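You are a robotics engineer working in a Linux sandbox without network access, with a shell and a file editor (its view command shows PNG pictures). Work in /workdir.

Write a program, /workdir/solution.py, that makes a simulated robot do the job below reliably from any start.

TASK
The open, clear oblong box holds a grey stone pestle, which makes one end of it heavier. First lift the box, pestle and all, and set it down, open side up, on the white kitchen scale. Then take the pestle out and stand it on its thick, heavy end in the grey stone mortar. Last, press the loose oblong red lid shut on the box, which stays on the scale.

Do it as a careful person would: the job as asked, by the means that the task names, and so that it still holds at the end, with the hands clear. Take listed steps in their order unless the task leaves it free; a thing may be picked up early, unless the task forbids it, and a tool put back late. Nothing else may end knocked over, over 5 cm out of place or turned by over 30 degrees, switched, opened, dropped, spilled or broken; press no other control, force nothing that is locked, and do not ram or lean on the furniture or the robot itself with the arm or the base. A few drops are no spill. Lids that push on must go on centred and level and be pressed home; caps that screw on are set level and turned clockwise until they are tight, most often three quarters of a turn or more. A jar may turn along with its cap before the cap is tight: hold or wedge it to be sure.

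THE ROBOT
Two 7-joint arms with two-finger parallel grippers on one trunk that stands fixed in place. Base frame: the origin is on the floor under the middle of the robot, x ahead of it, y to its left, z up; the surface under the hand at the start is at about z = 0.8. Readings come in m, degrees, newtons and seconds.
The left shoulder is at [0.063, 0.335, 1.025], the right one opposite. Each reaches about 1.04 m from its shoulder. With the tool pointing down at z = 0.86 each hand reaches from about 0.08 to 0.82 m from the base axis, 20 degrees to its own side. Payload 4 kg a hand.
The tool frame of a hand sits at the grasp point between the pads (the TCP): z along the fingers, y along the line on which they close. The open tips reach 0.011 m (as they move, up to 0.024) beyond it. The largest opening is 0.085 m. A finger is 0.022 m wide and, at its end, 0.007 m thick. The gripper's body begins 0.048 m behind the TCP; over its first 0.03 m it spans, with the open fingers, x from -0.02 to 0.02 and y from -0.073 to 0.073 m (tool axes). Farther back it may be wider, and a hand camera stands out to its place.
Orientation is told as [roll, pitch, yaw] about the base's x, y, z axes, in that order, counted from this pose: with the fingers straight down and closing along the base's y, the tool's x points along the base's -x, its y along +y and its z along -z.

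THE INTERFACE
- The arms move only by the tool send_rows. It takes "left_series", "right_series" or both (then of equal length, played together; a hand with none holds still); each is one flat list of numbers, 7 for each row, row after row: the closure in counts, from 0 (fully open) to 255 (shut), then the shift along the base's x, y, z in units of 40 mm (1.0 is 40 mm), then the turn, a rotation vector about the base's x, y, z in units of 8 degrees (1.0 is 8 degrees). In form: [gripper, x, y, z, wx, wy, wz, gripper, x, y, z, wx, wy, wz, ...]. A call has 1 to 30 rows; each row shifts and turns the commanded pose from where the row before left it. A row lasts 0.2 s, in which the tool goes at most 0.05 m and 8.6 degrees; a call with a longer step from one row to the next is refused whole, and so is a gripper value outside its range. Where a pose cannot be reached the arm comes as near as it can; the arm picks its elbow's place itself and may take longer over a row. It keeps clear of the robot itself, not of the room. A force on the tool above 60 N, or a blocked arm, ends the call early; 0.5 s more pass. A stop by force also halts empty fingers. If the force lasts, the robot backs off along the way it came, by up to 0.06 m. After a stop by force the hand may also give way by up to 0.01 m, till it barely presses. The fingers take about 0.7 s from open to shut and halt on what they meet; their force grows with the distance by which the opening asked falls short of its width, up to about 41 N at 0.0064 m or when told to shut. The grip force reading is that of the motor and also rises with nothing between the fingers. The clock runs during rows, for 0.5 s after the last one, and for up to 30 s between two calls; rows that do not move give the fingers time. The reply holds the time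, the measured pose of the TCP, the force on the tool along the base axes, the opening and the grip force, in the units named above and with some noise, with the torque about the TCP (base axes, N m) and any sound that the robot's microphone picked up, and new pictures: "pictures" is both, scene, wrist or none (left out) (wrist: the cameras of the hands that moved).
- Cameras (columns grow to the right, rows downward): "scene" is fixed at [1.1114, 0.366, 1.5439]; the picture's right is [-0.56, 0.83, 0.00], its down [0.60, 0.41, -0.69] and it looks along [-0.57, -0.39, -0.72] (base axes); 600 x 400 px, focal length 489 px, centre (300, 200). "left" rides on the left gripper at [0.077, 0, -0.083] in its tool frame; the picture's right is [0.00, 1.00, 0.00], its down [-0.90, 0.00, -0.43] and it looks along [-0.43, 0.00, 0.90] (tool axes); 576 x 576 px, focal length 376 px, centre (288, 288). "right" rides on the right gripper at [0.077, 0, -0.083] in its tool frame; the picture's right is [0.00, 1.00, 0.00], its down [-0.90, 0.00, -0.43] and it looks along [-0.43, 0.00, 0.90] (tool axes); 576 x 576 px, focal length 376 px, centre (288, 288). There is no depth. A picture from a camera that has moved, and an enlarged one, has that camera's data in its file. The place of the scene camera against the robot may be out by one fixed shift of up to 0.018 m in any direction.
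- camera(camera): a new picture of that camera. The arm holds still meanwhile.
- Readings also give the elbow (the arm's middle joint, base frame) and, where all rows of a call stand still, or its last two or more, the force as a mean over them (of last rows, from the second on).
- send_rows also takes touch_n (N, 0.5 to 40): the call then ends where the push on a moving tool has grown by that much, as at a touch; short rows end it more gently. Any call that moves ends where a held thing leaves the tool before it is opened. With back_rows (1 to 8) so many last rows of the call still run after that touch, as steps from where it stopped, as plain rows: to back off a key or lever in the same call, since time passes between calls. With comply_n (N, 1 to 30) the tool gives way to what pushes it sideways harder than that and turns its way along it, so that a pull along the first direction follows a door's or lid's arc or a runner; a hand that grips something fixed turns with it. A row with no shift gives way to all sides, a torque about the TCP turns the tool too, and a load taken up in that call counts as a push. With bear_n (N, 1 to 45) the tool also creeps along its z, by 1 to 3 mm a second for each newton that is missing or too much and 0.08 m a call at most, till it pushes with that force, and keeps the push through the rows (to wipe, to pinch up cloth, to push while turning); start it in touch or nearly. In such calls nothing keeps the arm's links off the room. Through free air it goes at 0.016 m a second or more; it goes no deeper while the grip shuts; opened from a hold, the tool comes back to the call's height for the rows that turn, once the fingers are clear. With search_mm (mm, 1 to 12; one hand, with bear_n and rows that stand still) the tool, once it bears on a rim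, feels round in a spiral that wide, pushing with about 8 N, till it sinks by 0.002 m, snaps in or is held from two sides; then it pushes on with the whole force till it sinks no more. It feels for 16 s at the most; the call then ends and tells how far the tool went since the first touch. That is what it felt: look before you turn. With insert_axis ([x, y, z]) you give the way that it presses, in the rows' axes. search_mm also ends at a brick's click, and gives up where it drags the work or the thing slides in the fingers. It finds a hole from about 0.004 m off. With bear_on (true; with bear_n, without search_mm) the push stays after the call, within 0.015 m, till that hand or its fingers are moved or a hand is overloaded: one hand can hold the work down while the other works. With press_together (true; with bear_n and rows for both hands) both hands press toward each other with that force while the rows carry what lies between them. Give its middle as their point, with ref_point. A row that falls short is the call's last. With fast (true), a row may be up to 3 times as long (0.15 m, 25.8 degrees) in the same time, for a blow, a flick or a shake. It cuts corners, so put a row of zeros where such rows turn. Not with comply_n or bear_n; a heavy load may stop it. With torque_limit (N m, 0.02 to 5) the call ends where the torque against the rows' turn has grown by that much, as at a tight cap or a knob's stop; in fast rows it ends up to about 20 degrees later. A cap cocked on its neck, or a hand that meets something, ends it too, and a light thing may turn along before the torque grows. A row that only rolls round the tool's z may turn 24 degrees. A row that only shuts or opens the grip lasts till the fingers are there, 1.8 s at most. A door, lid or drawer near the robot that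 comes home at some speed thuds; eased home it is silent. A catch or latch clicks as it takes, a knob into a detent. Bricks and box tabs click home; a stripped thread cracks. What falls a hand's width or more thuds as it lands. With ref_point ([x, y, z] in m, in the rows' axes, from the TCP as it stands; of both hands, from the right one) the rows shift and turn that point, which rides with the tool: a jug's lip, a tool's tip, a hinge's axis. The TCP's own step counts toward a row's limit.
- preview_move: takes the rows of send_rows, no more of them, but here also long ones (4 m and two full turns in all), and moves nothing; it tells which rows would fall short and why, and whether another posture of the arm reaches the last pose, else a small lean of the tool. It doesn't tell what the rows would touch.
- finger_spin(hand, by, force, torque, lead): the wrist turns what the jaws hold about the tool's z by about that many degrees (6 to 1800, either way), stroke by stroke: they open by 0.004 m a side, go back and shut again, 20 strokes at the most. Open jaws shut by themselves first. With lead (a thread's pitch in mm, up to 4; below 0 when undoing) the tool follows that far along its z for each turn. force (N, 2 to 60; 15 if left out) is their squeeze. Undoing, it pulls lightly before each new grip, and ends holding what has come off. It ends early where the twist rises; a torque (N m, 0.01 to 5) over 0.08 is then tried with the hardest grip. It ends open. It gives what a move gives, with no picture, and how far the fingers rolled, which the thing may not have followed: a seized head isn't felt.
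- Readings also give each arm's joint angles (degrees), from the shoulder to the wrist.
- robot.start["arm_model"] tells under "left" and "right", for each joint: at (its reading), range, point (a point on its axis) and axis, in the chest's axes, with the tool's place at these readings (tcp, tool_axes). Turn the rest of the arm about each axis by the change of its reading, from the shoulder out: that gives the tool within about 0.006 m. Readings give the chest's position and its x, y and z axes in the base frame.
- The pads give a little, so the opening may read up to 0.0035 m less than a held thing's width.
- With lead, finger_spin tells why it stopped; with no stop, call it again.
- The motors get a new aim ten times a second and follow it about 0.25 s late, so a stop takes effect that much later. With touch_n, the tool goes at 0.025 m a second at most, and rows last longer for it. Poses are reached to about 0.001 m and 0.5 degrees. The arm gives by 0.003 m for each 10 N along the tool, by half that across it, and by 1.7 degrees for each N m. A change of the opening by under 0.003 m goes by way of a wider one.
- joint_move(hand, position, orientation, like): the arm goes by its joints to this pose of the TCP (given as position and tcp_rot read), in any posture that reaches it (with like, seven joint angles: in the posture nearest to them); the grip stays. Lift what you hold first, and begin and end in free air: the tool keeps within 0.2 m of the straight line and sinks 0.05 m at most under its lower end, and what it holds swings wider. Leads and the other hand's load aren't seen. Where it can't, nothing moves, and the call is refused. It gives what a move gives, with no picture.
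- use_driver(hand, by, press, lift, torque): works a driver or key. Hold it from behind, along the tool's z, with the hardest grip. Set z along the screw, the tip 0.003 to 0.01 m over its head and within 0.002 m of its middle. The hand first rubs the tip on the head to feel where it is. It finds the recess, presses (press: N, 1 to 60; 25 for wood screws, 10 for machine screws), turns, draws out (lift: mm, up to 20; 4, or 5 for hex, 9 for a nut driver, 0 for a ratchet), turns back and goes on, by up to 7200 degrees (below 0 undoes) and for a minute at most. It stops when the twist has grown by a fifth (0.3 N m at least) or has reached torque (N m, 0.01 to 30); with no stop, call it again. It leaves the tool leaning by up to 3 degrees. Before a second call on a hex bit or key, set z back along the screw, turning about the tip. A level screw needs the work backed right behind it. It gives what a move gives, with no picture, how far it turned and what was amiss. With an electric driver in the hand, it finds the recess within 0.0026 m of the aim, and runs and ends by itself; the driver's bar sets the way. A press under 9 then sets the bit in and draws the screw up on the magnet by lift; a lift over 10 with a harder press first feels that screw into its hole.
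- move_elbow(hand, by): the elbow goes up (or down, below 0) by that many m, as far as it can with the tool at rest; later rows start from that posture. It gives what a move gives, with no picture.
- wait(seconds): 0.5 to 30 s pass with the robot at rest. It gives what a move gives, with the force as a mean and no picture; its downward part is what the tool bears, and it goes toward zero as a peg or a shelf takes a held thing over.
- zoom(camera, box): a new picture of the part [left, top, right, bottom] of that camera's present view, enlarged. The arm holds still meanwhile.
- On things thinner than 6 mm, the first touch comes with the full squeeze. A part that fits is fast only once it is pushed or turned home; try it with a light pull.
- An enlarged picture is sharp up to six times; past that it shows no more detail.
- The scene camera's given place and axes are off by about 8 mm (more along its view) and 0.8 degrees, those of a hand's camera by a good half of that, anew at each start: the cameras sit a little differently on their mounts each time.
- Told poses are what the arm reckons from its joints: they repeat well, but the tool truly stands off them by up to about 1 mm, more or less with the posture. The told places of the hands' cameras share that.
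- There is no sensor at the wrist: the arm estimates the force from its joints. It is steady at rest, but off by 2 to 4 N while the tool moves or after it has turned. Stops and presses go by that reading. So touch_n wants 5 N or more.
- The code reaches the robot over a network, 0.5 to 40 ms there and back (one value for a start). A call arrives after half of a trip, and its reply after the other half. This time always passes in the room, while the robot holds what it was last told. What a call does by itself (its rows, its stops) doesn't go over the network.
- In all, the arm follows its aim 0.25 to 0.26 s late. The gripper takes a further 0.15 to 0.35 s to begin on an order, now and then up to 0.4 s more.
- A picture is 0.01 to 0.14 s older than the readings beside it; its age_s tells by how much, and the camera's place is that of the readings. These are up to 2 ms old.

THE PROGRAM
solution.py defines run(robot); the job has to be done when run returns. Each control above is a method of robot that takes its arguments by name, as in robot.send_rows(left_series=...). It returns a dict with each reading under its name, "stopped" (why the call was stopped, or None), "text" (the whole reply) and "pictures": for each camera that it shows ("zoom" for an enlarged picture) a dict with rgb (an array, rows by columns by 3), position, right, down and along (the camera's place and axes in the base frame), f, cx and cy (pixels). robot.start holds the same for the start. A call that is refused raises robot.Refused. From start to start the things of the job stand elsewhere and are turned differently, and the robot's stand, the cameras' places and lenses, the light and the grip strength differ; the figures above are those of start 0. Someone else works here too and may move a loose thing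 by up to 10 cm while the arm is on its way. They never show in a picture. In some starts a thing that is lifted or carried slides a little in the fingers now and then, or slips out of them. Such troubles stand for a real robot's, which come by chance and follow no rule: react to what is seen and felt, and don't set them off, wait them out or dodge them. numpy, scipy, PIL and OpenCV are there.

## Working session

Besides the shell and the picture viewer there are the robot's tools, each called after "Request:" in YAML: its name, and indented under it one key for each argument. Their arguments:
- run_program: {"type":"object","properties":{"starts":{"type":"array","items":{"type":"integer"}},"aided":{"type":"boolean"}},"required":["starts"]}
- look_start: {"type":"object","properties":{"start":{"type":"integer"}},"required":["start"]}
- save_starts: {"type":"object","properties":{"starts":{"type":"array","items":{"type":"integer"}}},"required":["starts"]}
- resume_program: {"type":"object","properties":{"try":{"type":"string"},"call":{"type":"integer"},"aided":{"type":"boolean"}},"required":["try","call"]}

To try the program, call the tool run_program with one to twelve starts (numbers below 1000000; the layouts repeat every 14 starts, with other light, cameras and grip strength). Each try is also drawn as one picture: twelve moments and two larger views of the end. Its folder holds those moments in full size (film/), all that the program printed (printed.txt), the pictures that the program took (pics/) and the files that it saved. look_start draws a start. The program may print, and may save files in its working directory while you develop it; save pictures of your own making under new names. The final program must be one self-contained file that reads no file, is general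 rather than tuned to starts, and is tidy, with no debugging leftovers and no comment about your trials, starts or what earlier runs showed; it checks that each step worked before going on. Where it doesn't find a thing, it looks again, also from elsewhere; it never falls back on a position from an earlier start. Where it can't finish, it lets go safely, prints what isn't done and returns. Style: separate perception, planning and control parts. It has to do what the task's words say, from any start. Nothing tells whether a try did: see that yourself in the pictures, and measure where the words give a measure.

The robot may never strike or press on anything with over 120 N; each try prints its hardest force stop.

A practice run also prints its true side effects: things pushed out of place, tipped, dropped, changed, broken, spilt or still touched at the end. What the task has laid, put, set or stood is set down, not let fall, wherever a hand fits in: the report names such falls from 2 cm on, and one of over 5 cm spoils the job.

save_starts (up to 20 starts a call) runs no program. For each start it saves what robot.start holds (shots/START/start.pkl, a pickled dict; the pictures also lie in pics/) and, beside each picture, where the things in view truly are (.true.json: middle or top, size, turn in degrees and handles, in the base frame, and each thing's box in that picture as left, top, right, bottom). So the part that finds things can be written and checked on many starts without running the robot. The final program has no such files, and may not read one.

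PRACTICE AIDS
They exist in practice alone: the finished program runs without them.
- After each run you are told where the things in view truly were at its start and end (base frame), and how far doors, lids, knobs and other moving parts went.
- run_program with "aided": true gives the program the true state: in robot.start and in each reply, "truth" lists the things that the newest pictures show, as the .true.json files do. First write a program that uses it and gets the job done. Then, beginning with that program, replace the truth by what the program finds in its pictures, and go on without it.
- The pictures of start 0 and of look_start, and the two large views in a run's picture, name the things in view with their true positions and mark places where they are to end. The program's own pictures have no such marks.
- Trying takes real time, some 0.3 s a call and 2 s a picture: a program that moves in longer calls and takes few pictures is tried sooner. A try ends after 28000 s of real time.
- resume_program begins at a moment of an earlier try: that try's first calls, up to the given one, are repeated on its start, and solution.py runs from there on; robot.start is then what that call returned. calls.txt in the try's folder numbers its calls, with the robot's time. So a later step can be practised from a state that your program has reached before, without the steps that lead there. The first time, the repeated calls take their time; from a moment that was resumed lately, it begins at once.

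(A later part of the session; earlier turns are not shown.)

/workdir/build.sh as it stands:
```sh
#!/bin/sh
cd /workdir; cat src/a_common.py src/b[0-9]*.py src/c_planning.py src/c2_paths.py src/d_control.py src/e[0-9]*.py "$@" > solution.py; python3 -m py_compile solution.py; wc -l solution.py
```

```bash
cd /workdir && ./build.sh && cmp solution.py tmp/final_v2.py && wc -l solution.py
```

```text
1596 solution.py
1596 solution.py
```

```bash
cd /workdir && cat src/c2_paths.py && cat src/e2_job.py
```

```text
Route = namedtuple("Route", "cost hand index posture")


def best_route(hands, paths, extra=0, then=None, fresh_camera=0):
    """The hand, the path and the first posture that cost least.

    `then` holds paths and their costs, one of which the same hand has to take afterwards;
    `fresh_camera` is the cost of a hand whose camera is not checked yet.
    """
    best = Route(np.inf, None, None, None)
    for hand in hands:
        costs, postures, _ = hand.arm.routes(paths, hand.posture)
        costs += extra + hand.handicap + fresh_camera * (hand.mount is None)
        if then:
            costs += (hand.arm.routes(then[0])[0] + then[1]).min()
        if costs.min() < best.cost:
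            best = Route(costs.min(), hand, costs.argmin(), postures[costs.argmin()])
    if best.hand is None:
        raise Trouble("it is out of reach")
    return best


def crowding(paths, obstacles, balls=HAND_BALLS):
    """For each path, a cost that grows as the balls that ride on it pass close to obstacles."""
    paths = np.asarray(paths)
    starts, ends = paths[:, :-1].reshape(-1, 4, 4), paths[:, 1:].reshape(-1, 4, 4)
    poses = np.array([between(starts, ends, share) for share in np.linspace(0, 1, 6)])
    centres = balls[:, :3] @ np.swapaxes(poses[..., :3, :3], -1, -2) + poses[..., None, :3, 3]
    gaps = KDTree(obstacles).query(centres, distance_upper_bound=0.1)[0] - balls[:, 3]
    gaps = gaps.reshape(6, len(paths), -1, len(balls)).min((0, 2))
    return 4 * (np.maximum(0, 1 - gaps / 0.03) ** 2).sum(1)


def overhead(pose, floor):
    """The pose, raised till all of the hand is above the floor."""
    return raised(pose, max(0, floor - apply(pose, HAND_OUTLINE)[:, 2].min()))


def parking_paths(arm):
    """Places beside the arm's own shoulder, out of the other arm's way."""
    spot = shift(*arm.shoulder) @ shift(0.2, np.copysign(0.17, arm.shoulder[1]), 0.13)
    return [[spot @ aim(heading, 0)] for heading in range(0, 360, 45)]


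def calibration_paths(spot):
    """Views of one spot from different sides and distances."""
    stations = ((0.3, -55, 0, 0), (0.45, 0, 18, 12), (0.31, 0, -18, -12), (0.45, 55, 0, 0))
    return [[looking_at(spot, distance, aim(heading, 0) @ spin("xyz", [roll, 9 + pitch, yaw]))
             for distance, yaw, pitch, roll in stations] for heading in range(0, 360, 30)]


def stereo_paths(target, distance, slant, floor):
    """Pairs of poses side by side that look at the target, best at that slant, and their costs."""
    step = shift(y=0.0075 + distance / 16)
    paths, costs = [], []
    for lean in (0, 15, 30, 45):
        for heading in bearing(target) + np.array([-35, 0, 35] if lean else [0]):
            for turn in range(0, 360, 45):
                pose = looking_at(target, distance, aim(heading, lean) @ spin("yz", [9, turn]))
                pose = overhead(pose, floor)
                paths.append([pose @ np.linalg.inv(step), pose @ step])
                too_high = apart(pose, looking_at(target, distance, pose))[0]
                costs.append(abs(lean - slant) / 30 + 20 * too_high)
    return paths, np.array(costs)


def box_grip(box, pestle, flip):
    """The tool in the box's frame, astride the long wall by the pestle's weight and clear of it."""
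    weight, thick_end = apply(np.linalg.inv(box) @ pestle, [[0.014, 0, 0], [0.05, 0, 0]])
    return shift(0.8 * weight[0], -np.copysign(0.041, thick_end[1]), -0.007) @ aim(flip, 0)


def box_path(box, spot, grip, floor):
    """Viewing the box, over it, at it, lifted, over the spot, down on it, and clear again."""
    pick, place = box @ grip, spot @ grip
    lifted = raised(pick, 0.056)
    return [overhead(looking_at(box[:3, 3], 0.24, pick), floor), lifted, pick, lifted,
            raised(place, lifted[2, 3] - place[2, 3]), place, overhead(place, floor)]


def pestle_grips(pestle):
    """The tool in the pestle's frame: from above if it lies, from any side if it is propped up."""
    propped = pestle[2, 0] < -0.6
    hold = shift(-0.035 if propped else -0.005) @ aim(0, 16) @ shift(z=-0.0125)
    return [spin("x", roll) @ hold for roll in (range(0, 360, 20) if propped else [0])]


def pestle_pick_path(pick, floor):
    """Over the pestle, facing it, at it, and lifted."""
    facing = pick @ shift(z=-0.07)
    return [overhead(facing, floor), facing, pick, overhead(pick, floor + 0.02)]


def pestle_stand_paths(grip, mortar, floor):
    """For each heading: behind the mortar, over it, in it, backed off, and clear again."""
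    paths = []
    for heading in bearing(mortar[:3, 3]) + np.arange(105, 256, 5):
        upright = shift(z=PESTLE_HALF - MORTAR_DEPTH) @ spin("z", heading) @ spin("y", 90)
        place = mortar @ upright @ grip
        place[:2, 3] -= 0.008 * unit(place[:2, 2])
        back = place @ shift(z=-0.09)
        paths.append([overhead(back, floor), raised(place, MORTAR_DEPTH + 0.045), place, back,
                      overhead(back, floor)])
    return paths


def box_options(hands, box, pestle, scale, mortar, obstacles, floor):
    """Spots on the scale with ways to grip the box; the costs count the pestle's way out too."""
    grip = pestle_grips(pestle)[0]
    spots = [pan(scale) @ shift(z=BOX_HEIGHT) @ spin("z", yaw) for yaw in range(0, 360, 30)]
    picks = [pestle_pick_path(spot @ np.linalg.inv(box) @ pestle @ grip, floor) for spot in spots]
    stands = pestle_stand_paths(grip, mortar, floor)
    onward = np.min([hand.arm.routes(picks)[0] + crowding(picks, obstacles) + hand.handicap
                     + (hand.arm.routes(stands)[0] + crowding(stands, obstacles)).min()
                     for hand in hands], axis=0)
    options = [(spot, box_grip(box, pestle, flip)) for spot in spots for flip in (0, 180)]
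    return options, np.repeat(np.minimum(onward, 30), 2)


def pan(scale):
    """The middle of the scale's weighing surface, clear of its display and its key."""
    return scale @ shift(0.018)


def lid_grip(heading, lean):
    """The tool in the lid's frame, astride the raised rim of the short end toward x."""
    depth = LID_RECESS - 0.011 * abs(np.sin(np.radians(lean)))
    return shift(0.079, 0, -depth) @ aim(heading, lean) @ shift(z=-FINGER_TIP)


def hooking_on(seat):
    """The lid's way onto the box, which leaves little play.

    Tilted, the lid hooks its far end over the rim, then one side. It keeps drawing the box along
    while it comes down, so that all of the play is on the side that is still to go on.
    """
    #          along    across   above  roll  pitch
    stages = [(-0.005, -0.0045, 0.042, 8, -7),
              (-0.005, -0.0045, 0.02, 8, -7),
              (0.002, -0.0045, 0.02, 8, -7),
              (0.004, -0.0045, 0.01, 8, 0),
              (0.004, 0.0025, 0.01, 8, 0),
              (0.004, 0.0055, 0.0, 0, 0)]
    return [seat @ shift(along, across, above - LID_SKIRT) @ spin("xy", angles) @ shift(z=LID_SKIRT)
            for along, across, above, *angles in stages]


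def laying_down(seat):
    """The lid's way onto the counter."""
    return [raised(seat, 0.1), seat]


def lid_path(lid, way, grip, floor):
    """Over the way's end, viewing that, viewing the lid, at it, lifted, the way, and clear."""
    pick, place = lid @ grip, way[-1] @ grip
    see_place, see_lid = looking_at(way[-1][:3, 3], 0.22, place), looking_at(lid[:3, 3], 0.22, pick)
    lifted = raised(pick, max(way[0][2, 3] - lid[2, 3] - 0.01, 0.035))
    return [overhead(see_place, floor), see_place, see_lid, pick, lifted,
            *(pose @ grip for pose in way), overhead(place, floor)]


def lid_options(lid, seat, way_to, bystanders, box, floor):
    """Ways to take the lid to the seat, as (lid, seat, grip), with their paths and costs.

    The lid and the seat are turned so that x points to the end that is held.
    """
    options, paths, costs = [], [], []
    leans = (0, -10, 10, -20, 20, -30)
    for lean, heading, end, turn in product(leans, (90, 270), (0, 180), (0, 180)):
        start, goal, grip = lid @ spin("z", end), seat @ spin("z", turn), lid_grip(heading, lean)
        path = lid_path(start, way_to(goal), grip, floor)
        distance, angle = apart(path[4], path[5])
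        options.append((start, goal, grip))
        paths.append(path)
        costs.append(abs(lean) / 15 + abs(lean + 9) / 40 + 2 * distance + angle / 90
                     + crowding([path[4:6]], bystanders, lid_balls(grip))[0])
    return options, paths, costs + crowding(paths, np.vstack([bystanders, box]))


def lid_balls(grip):
    """Balls at the corners of the held lid, in the tool's frame."""
    corners = apply(np.linalg.inv(grip), oblong(0.15, 0.078, 0, -0.015)[::8])
    return np.insert(corners, 3, 0.012, axis=1)


def nudge_paths(lid, floor):
    """Pushes with shut fingers on the side of a cocked lid that hangs low."""
    sides = [lid @ spin("z", turn) @ shift(half + 0.007, 0, -0.012)
             for turn, half in zip((0, 90, 180, 270), (0.0856, 0.049) * 2)]
    edge = min(sides, key=lambda side: side[2, 0])
    level = shift(*edge[:3, 3]) @ spin("z", bearing(edge[:3, 0]))
    paths = []
    for heading in (90, 270):
        for lean in (0, -15, 15):
            start, end = (level @ shift(out) @ aim(heading, lean) @ shift(z=-FINGER_TIP)
                          for out in (0.008, -0.005))
            paths.append([overhead(start, floor), start, end])
    return paths


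def press_paths(lid, floor):
    """Down onto the middle of the lid with shut fingers."""
    spot = shift(*lid[:3, 3]) @ shift(z=FINGER_TIP - LID_RECESS)
    poses = [spot @ aim(heading, 0) for heading in range(0, 360, 45)]
    return [[overhead(pose, floor), pose] for pose in poses]


def on_scale(box, scale):
    return level_gap(box, pan(scale)) < 0.025 and abs(box[2, 3] - scale[2, 3] - BOX_HEIGHT) < 0.005


def stands_in(pestle, mortar):
    foot = apply(np.linalg.inv(mortar) @ pestle, [PESTLE_HALF, 0, 0])
    on_floor = np.linalg.norm(foot[:2]) < 0.035 and foot[2] < 0.03 - MORTAR_DEPTH
    return on_floor and pestle[2, 0] < -0.97


def is_level(lid):
    return tilt(lid) < 3.5


def seated(lid, box):
    proud = lid[2, 3] - box[2, 3] - LID_ON_RIM
    return is_level(lid) and level_gap(lid, box) < 0.03 and -0.005 < proud < 0.003


# ======================================================================================
# The job
# ======================================================================================

HOLDS = {"box": (0.004, 0.012), "pestle": (0.015, 0.04), "lid": (0.009, 0.015)}


def check_hold(hand, name):
    """The opening tells whether the fingers have the thing as they should."""
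    thinnest, thickest = HOLDS[name]
    if not thinnest < hand.width < thickest:
        raise Trouble(f"the {name} is not firmly in the fingers (opening {hand.width:.4f} m)")


def put_back(hand, pick, lifted, posture=None):
    """Sets down what the hand still holds, if it can then where it was picked up, and lets go."""
    if hand.width > 0.004 and level_gap(hand.pose, pick) > 0.015:
        try:
            hand.move(raised(hand.aimed, max(0, lifted[2, 3] - hand.aimed[2, 3])), slack=0.03)
            if posture is not None:
                hand.go(posture, 0)
            hand.move(lifted, speed=0.12)
        except Trouble as trouble:
            print(f"Putting back: {trouble}")
    if hand.width > 0.004:
        hand.feel(raised(hand.aimed, pick[2, 3] - hand.aimed[2, 3]), 9)
    hand.grip(hand.width + 0.016)


class Job:
    """The steps of the job. Each looks first, and returns True if it sees that it is done."""

    def __init__(self, robot):
        self.place = Workplace(robot)
        self.things = self.place.things
        self.lid_home = None
        self.nudges = 0
        self.pressed = False

    def get_bearings(self):
        self.place.glance()
        self.place.locate("scale")
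        self.place.locate("mortar")
        return True

    def box_onto_scale(self):
        box = self.place.locate("box")
        self.things.setdefault("pestle", box)
        pestle = self.place.locate("pestle")
        if on_scale(box, self.things["scale"]):
            return True
        self.carry_box(box, pestle)
        return False

    def carry_box(self, box, pestle):
        """Pinches a long wall of the box and sets it down in the middle of the scale's pan."""
        place = self.place
        scale = place.locate("scale")
        laden = level_gap(pestle, box) < 0.05
        load = pestle if laden else box
        obstacles = place.obstacles("mortar")
        options, costs = box_options(place.hands, box, load, scale, self.things["mortar"],
                                     obstacles, place.floor)
        paths = [box_path(box, spot, grip, place.floor) for spot, grip in options]
        route = best_route(place.hands, paths, laden * costs + crowding(paths, obstacles))
        place.check_camera(route.hand)
        hand = place.take_up(route)
        spot, grip = options[route.index]

        seen = find_box([hand.view()], box, 0.02, scale)
        if seen is None or level_gap(seen, box) > 0.01:
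            raise Trouble("the box is not where it was")
        pick, lifted, over, down = box_path(like(seen, box), spot, grip, place.floor)[2:6]
        hand.grip(0.022)
        hand.move(lifted)
        if hand.feel(pick, 8) and apart(hand.pose, pick)[0] > 0.01:
            raise Trouble("the fingers met something on their way down the box's wall")
        try:
            hand.grip(0)
            check_hold(hand, "box")
            firm = hand.width
            hand.move(lifted, speed=0.1)
            check_hold(hand, "box")
            if hand.width > firm + 0.0012:
                raise Trouble("the box has tilted in the fingers")
            hand.move(over, speed=0.15)
            hand.feel(raised(down, -0.002), 14)
        except Trouble:
            put_back(hand, pick, lifted)
            raise
        hand.grip(0.022)
        self.things["box"] = spot
        if laden:
            self.things["pestle"] = spot @ np.linalg.inv(box) @ pestle

    def pestle_into_mortar(self):
        mortar, pestle = self.place.locate("mortar"), self.place.locate("pestle")
        if stands_in(pestle, mortar):
            return True
        self.carry_pestle(pestle, mortar)
        return False

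    def carry_pestle(self, pestle, mortar):
        """Takes the pestle crosswise, turns its thick end down and lowers it till it stands."""
        place = self.place
        grips = pestle_grips(pestle)
        picks = [pestle_pick_path(pestle @ grip, place.floor) for grip in grips]
        stands = pestle_stand_paths(grips[0], mortar, place.floor)
        obstacles = place.obstacles("mortar")
        stand_costs = crowding(stands, obstacles)
        route = best_route(place.hands, picks, crowding(picks, obstacles), (stands, stand_costs))
        hand = place.take_up(route)

        _, facing, pick, lifted = picks[route.index]
        hand.grip(0.043)
        hand.move(facing, pick @ shift(z=-0.035))
        if hand.feel(pick, 8) and apart(hand.pose, pick)[0] > 0.008:
            hand.move(facing)
            raise Trouble("the fingers met something on their way to the pestle")
        posture = None
        try:
            hand.grip(0)
            check_hold(hand, "pestle")
            hand.move(lifted, speed=0.15)
            check_hold(hand, "pestle")
            posture = hand.posture
            route = best_route([hand], stands, stand_costs)
            hand.go(route.posture, place.floor)
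            check_hold(hand, "pestle")
            _, over, down, _, _ = stands[route.index]
            hand.move(over, speed=0.12)
            touched = hand.feel(raised(down, -0.015), 9)
            check_hold(hand, "pestle")
            if not touched or hand.pose[2, 3] > down[2, 3] + 0.04:
                raise Trouble("the pestle did not come down on the mortar's floor")
        except Trouble:
            put_back(hand, pick, lifted, posture)
            raise
        hand.grip(hand.width + 0.008)
        hand.grip(0.055)
        self.things["pestle"] = down @ np.linalg.inv(grips[0])
        hand.move(hand.aimed @ shift(z=-0.09), speed=0.07, slack=0.03)

    def lid_onto_box(self):
        """A lid that sits cocked on the box is nudged; if that fails, it is taken off again."""
        place = self.place
        lid, box = place.locate("lid"), self.things["box"]
        if seated(lid, box):
            return True
        if level_gap(lid, box) < 0.04 and lid[2, 3] > box[2, 3] - 0.01:
            if not is_level(lid) and self.nudges < 2:
                self.nudges += 1
                self.nudge(lid)
            else:
                self.carry_lid(lid, self.lid_home, onto_box=False)
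            return False
        if self.lid_home is None:
            self.lid_home = levelled(lid, place.counter + LID_HEIGHT)
        self.nudges = 0
        box = place.locate("box")
        if on_scale(box, self.things["scale"]):
            self.carry_lid(lid, raised(box, LID_ON_RIM), onto_box=True)
        else:
            self.carry_box(box, self.things["pestle"])
        return False

    def carry_lid(self, lid, seat, onto_box):
        """Pinches the lid's raised rim and takes it to the seat, on the box or on the counter."""
        place = self.place
        if is_level(lid) and abs(lid[2, 3] - place.counter - LID_HEIGHT) < 0.01:
            lid = levelled(lid, place.counter + LID_HEIGHT)
        way_to = hooking_on if onto_box else laying_down
        options, paths, costs = lid_options(lid, seat, way_to, place.obstacles("mortar", "pestle"),
                                            place.obstacles("box"), place.floor)
        route = best_route(place.hands, paths, costs)
        place.check_camera(route.hand)
        hand = place.take_up(route)
        lid, seat, grip = options[route.index]
        see_seat, see_lid = paths[route.index][1:3]

        if onto_box:
            seat = self.sight_seat(hand, see_seat, seat)
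        hand.grip(0.024)
        hand.move(see_lid)
        lid = follow_lid(hand.view(), lid)
        if lid is None:
            raise Trouble("the lid is not where it was")
        pick, lifted, over, *way = lid_path(lid, way_to(seat), grip, place.floor)[3:-1]
        hand.move(raised(pick, 0.014))
        hand.feel(raised(pick, -0.002), 6)
        try:
            hand.grip(0)
            check_hold(hand, "lid")
            hand.move(lifted, over)
            check_hold(hand, "lid")
        except Trouble:
            put_back(hand, pick, lifted)
            raise
        self.things["lid"] = seat
        hand.feel(way, 10, speed=0.015)
        hand.grip(0.02)

    def sight_seat(self, hand, station, seat):
        """The lid's seat on the box, as the hand that is to carry the lid sees it."""
        views = []
        for step in (-0.015, 0.015):
            hand.move(station @ shift(y=step))
            views.append(hand.view())
        box = find_box(views, raised(seat, -LID_ON_RIM), 0.02, self.things["scale"])
        if box is None or level_gap(box, seat) > 0.01:
            raise Trouble("the box is not where it was")
        self.things["box"] = box
        return raised(like(box, seat), LID_ON_RIM)

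    def nudge(self, lid):
        """Pushes a cocked lid across, so that its high side drops over the rim."""
        paths = nudge_paths(lid, self.place.floor)
        route = best_route(self.place.hands, paths, np.resize([0, 0.5, 0.5], len(paths)))
        hand = self.place.take_up(route)
        _, start, end = paths[route.index]
        hand.grip(0)
        hand.move(raised(start, 0.035))
        hand.feel(start, 6)
        hand.follow([end], 0.015)
        hand.move(start)

    def shut_box(self):
        """Done when the lid has been pressed and is then seen level and down on the rim."""
        if not self.lid_onto_box():
            self.pressed = False
            return False
        if not self.pressed:
            self.pressed = self.press_lid(self.things["lid"])
            return False
        if level_gap(self.things["lid"], pan(self.things["scale"])) > 0.04:
            raise Trouble("the box has slid toward the scale's edge")
        return True

    def press_lid(self, lid):
        """Presses on the middle of the lid; tells whether it bore the force.

        The push grows slowly and steadily, so that the lid has time to sink home.
        """
        place = self.place
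        paths = press_paths(lid, place.floor)
        route = best_route(place.hands, paths, crowding(paths, place.obstacles("mortar", "pestle")))
        hand = place.take_up(route)
        touch = paths[route.index][1]
        hand.grip(0)
        hand.move(raised(touch, 0.013))
        hand.feel(raised(touch, -0.016), 25, speed=0.008)
        if apart(hand.pose, touch)[0] > 0.007:
            raise Trouble("the fingers did not meet the lid at its height")
        force, sunk = hand.press(40)
        return force > 33 and sunk < 0.012

    def achieve(self, step, attempts):
        """Repeats a step till it sees that it is done."""
        for _ in range(attempts):
            try:
                if step():
                    return True
            except (Trouble, ValueError, cv2.error) as trouble:
                print(f"{step.__name__}: {trouble}")
        return False

    def withdraw(self):
        for hand in self.place.hands:
            try:
                hand.rise(self.place.floor)
            except Trouble as trouble:
                print(f"Withdrawing: {trouble}")


def run(robot):
    job = Job(robot)
    steps = [(job.get_bearings, 2, "finding the scale and the mortar"),
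             (job.box_onto_scale, 7, "setting the box on the scale"),
             (job.pestle_into_mortar, 7, "standing the pestle in the mortar"),
             (job.shut_box, 16, "pressing the lid shut on the box"),
             (job.pestle_into_mortar, 4, "seeing that the pestle still stands")]
    while steps and job.achieve(*steps[0][:2]):
        steps.pop(0)
    job.withdraw()
    print("Not done: " + "; ".join(step[2] for step in steps) if steps else "The job is done.")
```

```bash
cd /workdir && cat src/e1_workplace.py && cat src/d_control.py
```

```text
# ======================================================================================
# Looking
# ======================================================================================

Sight = namedtuple("Sight", "views cloud target time")


class Workplace:
    """What the robot has seen of the counter, and the looks that keep that up to date."""

    def __init__(self, robot):
        self.link = Link(robot)
        self.hands = [Hand(self.link, side) for side in ("left", "right")]
        self.counter = 0.8
        self.middle = np.array([0.6, 0.0, self.counter])
        self.things = {}
        self.haunts = []
        self.clutter = np.empty((0, 3))
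        self.sight = None

    @property
    def floor(self):
        """The height above which a hand moves freely."""
        return self.counter + 0.2

    def obstacles(self, *names):
        """Points on the tall clutter that was seen, and on these things of the job."""
        points = self.clutter
        for haunt in self.haunts:
            points = points[np.linalg.norm(points[:, :2] - haunt[:2, 3], axis=1) > 0.1]
        shapes = {"box": rim_stretches()[0][:, ::4].reshape(-1, 3),
                  "mortar": oblong(0.125, 0.125, 0.0625),
                  "pestle": np.outer(np.linspace(-0.085, 0.085, 18), [1, 0, 0])}
        return np.vstack([points] + [apply(self.things[name], shapes[name]) for name in names])

    def park(self, hand):
        if not hand.parked:
            hand.go(best_route([hand], parking_paths(hand.arm)).posture, self.floor)
            hand.parked = True

    def take_up(self, route):
        """Gets the other hand out of the way and this one to the start of its route."""
        for other in self.hands:
            if other is not route.hand:
                self.park(other)
        route.hand.parked = False
        route.hand.go(route.posture, self.floor)
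        return route.hand

    def glance(self):
        """Notes where the fixed camera shows the lid and the scale, roughly."""
        for _ in range(2):
            views = [View(self.link.call("camera", camera="scene")["pictures"]["scene"])]
            found = {"lid": find_lid(views, self.counter + LID_HEIGHT),
                     "scale": find_scale(views, self.counter)}
            self.things.update({name: pose for name, pose in found.items() if pose is not None})
            if self.things:
                self.middle[:2] = next(iter(self.things.values()))[:2, 3]
                return
            for hand in self.hands:
                self.park(hand)

    def check_camera(self, hand):
        """Finds out, once, how the hand's camera sits on its mount."""
        outward = (self.middle - hand.arm.shoulder) * [1, 1, 0]
        for reach in (0.62, 0.56, 0.5):
            if hand.mount is not None:
                return
            spot = self.middle - unit(outward) * (np.linalg.norm(outward) - reach)
            try:
                paths = calibration_paths(spot)
                route = best_route([hand], paths)
                self.take_up(route).grip(FULL_OPENING)
                pictures = []
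                for pose in paths[route.index]:
                    hand.move(pose)
                    pictures.append(hand.picture())
                hand.mount, self.counter = calibrate(pictures, spot)
            except Trouble as trouble:
                print(f"Checking the {hand.side} camera: {trouble}")
        if hand.mount is None:
            raise Trouble(f"the {hand.side} camera could not be checked")

    def look(self, target, distance, slant=0):
        """Two views of the target from side by side, and the points that they show."""
        last = self.sight
        if (last and last.time == self.link.readings["time"]
                and np.linalg.norm(last.target - np.r_[target, distance]) < 0.04):
            return last
        paths, costs = stereo_paths(target, distance, slant, self.floor)
        route = best_route(self.hands, paths, costs, fresh_camera=2)
        if route.hand.mount is None:
            self.check_camera(route.hand)
            route = best_route([route.hand], paths, costs)
        hand = self.take_up(route)
        if hand.closure:
            hand.grip(FULL_OPENING)
        views = [hand.view()]
        hand.move(paths[route.index][1], slack=0.03)
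        views.append(hand.view())
        cloud = stereo(*views, self.counter, target)
        self.clutter = thinned(np.vstack([self.clutter, tall_points(cloud, self.counter)]), 0.005)
        self.sight = Sight(views, cloud, np.r_[target, distance], self.link.readings["time"])
        return self.sight

    def recognise(self, name, sight, hint, reach):
        """The thing's pose, if this sight shows it; the hint tells where it is expected."""
        if name == "scale":
            return find_scale(sight.views, self.counter)
        if name == "lid":
            return find_lid(sight.views, max(hint[2, 3], self.counter + LID_HEIGHT))
        if name == "mortar":
            return find_mortar(sight.cloud, self.counter)
        if name == "box":
            scale = find_scale(sight.views, self.counter)
            if scale is not None:
                self.things["scale"] = like(scale, self.things["scale"])
            return find_box(sight.views, hint, reach, self.things["scale"])
        return find_pestle(sight.cloud, sight.views[0].pose[:3, 3], hint, reach,
                           find_mortar(sight.cloud, self.counter))

    def search(self, name):
        """Looks from high up where the thing was last seen, then all round that place."""
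        centre = self.things[name][:3, 3] if name in self.things else self.middle
        turns = bearing(centre) + np.array([0, -60, 60, -120, 120, 180])
        ring = [centre + apply(spin("z", turn), [0.2, 0, 0]) for turn in turns]
        for spot in [centre] + ring:
            try:
                pose = self.recognise(name, self.look(spot, 0.52), shift(*spot), 0.28)
            except Trouble as trouble:
                print(f"Looking for the {name}: {trouble}")
                continue
            if pose is not None:
                self.things[name] = pose
                return
        raise Trouble(f"the {name} is nowhere in sight")

    def locate(self, name):
        """The thing's pose, from a close look; it is searched for if it is not where it was."""
        for slant in (0, 15, 30):
            if name not in self.things:
                self.search(name)
            hint = self.things[name]
            steep = name == "mortar" or name == "pestle" and hint[2, 0] < -0.6
            sight = self.look(hint[:3, 3], 0.31, 35 if steep else slant)
            pose = self.recognise(name, sight, hint, 0.11)
            if pose is None:
                self.search(name)
                continue
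            self.things[name] = pose
            self.haunts.append(pose)
            if level_gap(pose, hint) < 0.06:
                return pose
        raise Trouble(f"the {name} does not show clearly")


# ======================================================================================
# Control
# ======================================================================================

FULL_OPENING = 0.0853


class Link:
    """The robot and its latest readings."""

    def __init__(self, robot):
        self.robot = robot
        self.readings = dict(robot.start)

    def call(self, name, **arguments):
        try:
            reply = getattr(self.robot, name)(**arguments)
        except self.robot.Refused as refusal:
            raise Trouble(f"{name} was refused: {refusal}") from refusal
        self.readings.update(reply)
        return reply


class Hand:
    """One arm with its gripper and its camera."""

    def __init__(self, link, side):
        self.link, self.side = link, side
        self.arm = Arm(link.robot.start, side)
        self.closure = 0
        self.mount = None
        self.parked = False
        self.aimed = self.pose

    def reading(self, name):
        return np.array(self.link.readings[f"{self.side}_{name}"])

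    @property
    def pose(self):
        return shift(*self.reading("position")) @ spin("xyz", self.reading("tcp_rot")) @ TOOL_DOWN

    @property
    def posture(self):
        return self.reading("joint angles")

    @property
    def width(self):
        return float(self.reading("grip_width"))

    @property
    def handicap(self):
        """What it costs to turn to this hand."""
        return 0.3 * self.parked + 0.3 * (self.mount is None)

    def send(self, rows, **options):
        series = [float(value) for row in rows for value in row]
        return self.link.call("send_rows", **{f"{self.side}_series": series}, **options)

    def grip(self, opening):
        self.closure = round(255 * (1 - min(opening, FULL_OPENING) / FULL_OPENING))
        self.send([[self.closure, 0, 0, 0, 0, 0, 0]])

    def rows(self, poses, speed):
        """Rows through the poses in straight lines, easing into and out of each."""
        rows, start = [], self.aimed
        for end in poses:
            offset, turn = difference(start, end)
            distance, angle = apart(start, end)
            length = max(distance / (0.2 * speed), angle / 8, 1e-6)
            if length > 2:
                count = int(np.ceil(length)) + 1
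                shares = np.r_[0.5, np.ones(count - 2), 0.5]
            else:
                shares = np.ones(int(np.ceil(length)))
            for share in shares / shares.sum():
                rows.append([self.closure, *(share * offset / 0.04), *(share * turn / 8)])
            start = end
        return rows

    def follow(self, poses, speed, **options):
        """Goes through the poses in straight lines; returns why it was stopped, if it was."""
        rows = self.rows(poses, speed)
        for first in range(0, len(rows), 30):
            stopped = self.send(rows[first:first + 30], **options)["stopped"]
            if stopped:
                self.aimed = self.pose
                return stopped
        self.aimed = poses[-1]
        return None

    def move(self, *poses, speed=0.2, slack=0.01):
        """Goes through the poses in free air, and checks that it got there."""
        stopped = self.follow(poses, speed)
        if stopped:
            raise Trouble(f"the {self.side} hand was {stopped}")
        distance, angle = apart(self.pose, poses[-1])
        if distance > slack or angle > 4:
            self.aimed = self.pose
            raise Trouble(f"the {self.side} hand fell {distance:.3f} m, {angle:.0f} degrees short")

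    def feel(self, pose, force, speed=0.022):
        """Creeps toward the pose, or through poses; tells whether a touch kept it from the end."""
        if self.follow(np.reshape(pose, (-1, 4, 4)), speed, touch_n=force):
            return True
        held_back = apart(self.pose, self.aimed)[0] > 0.006
        if held_back:
            self.follow([between(self.aimed, self.pose, 0.6)], speed)
        return held_back

    def press(self, force):
        """Bears down with that force and lifts off; gives the force felt and how far it sank."""
        start = self.pose
        self.send([[self.closure, 0, 0, 0, 0, 0, 0]] * 12, bear_n=force)
        felt, sunk = np.linalg.norm(self.reading("wrist_force")), apart(start, self.pose)[0]
        self.follow([raised(self.aimed, 0.06)], 0.1)
        self.aimed = self.pose
        return felt, sunk

    def rise(self, floor):
        """Goes straight up till all of the hand is above the floor."""
        goal = overhead(self.aimed, floor)
        if apart(goal, self.aimed)[0] > 0.005 and self.follow([goal], 0.15):
            self.move(goal, speed=0.1, slack=0.05)

    def go(self, posture, floor):
        """Goes to the posture by its joints, with the hand above the floor."""
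        self.rise(floor)
        for hop in self.arm.transit(self.posture, posture, floor):
            self.hop(hop)

    def hop(self, posture, splits=2):
        """One move by the joints; if that is refused, two shorter ones."""
        pose = self.arm.forward(posture[None])[0][0]
        angles = Rotation.from_matrix((pose @ TOOL_DOWN)[:3, :3]).as_euler("xyz", degrees=True)
        try:
            reply = self.link.call("joint_move", hand=self.side, position=pose[:3, 3].tolist(),
                                   orientation=angles.tolist(), like=posture.tolist())
        except Trouble:
            if not splits:
                raise
            self.hop((self.posture + posture) / 2, splits - 1)
            self.hop(posture, splits - 1)
        else:
            self.aimed = self.pose if reply["stopped"] else pose
            if reply["stopped"]:
                raise Trouble(f"the {self.side} hand was stopped: {reply['stopped']}")

    def picture(self):
        self.link.call("wait", seconds=0.5)
        return self.link.call("camera", camera=self.side)["pictures"][self.side]

    def view(self):
        return View(self.picture(), self.mount, self.width)
```

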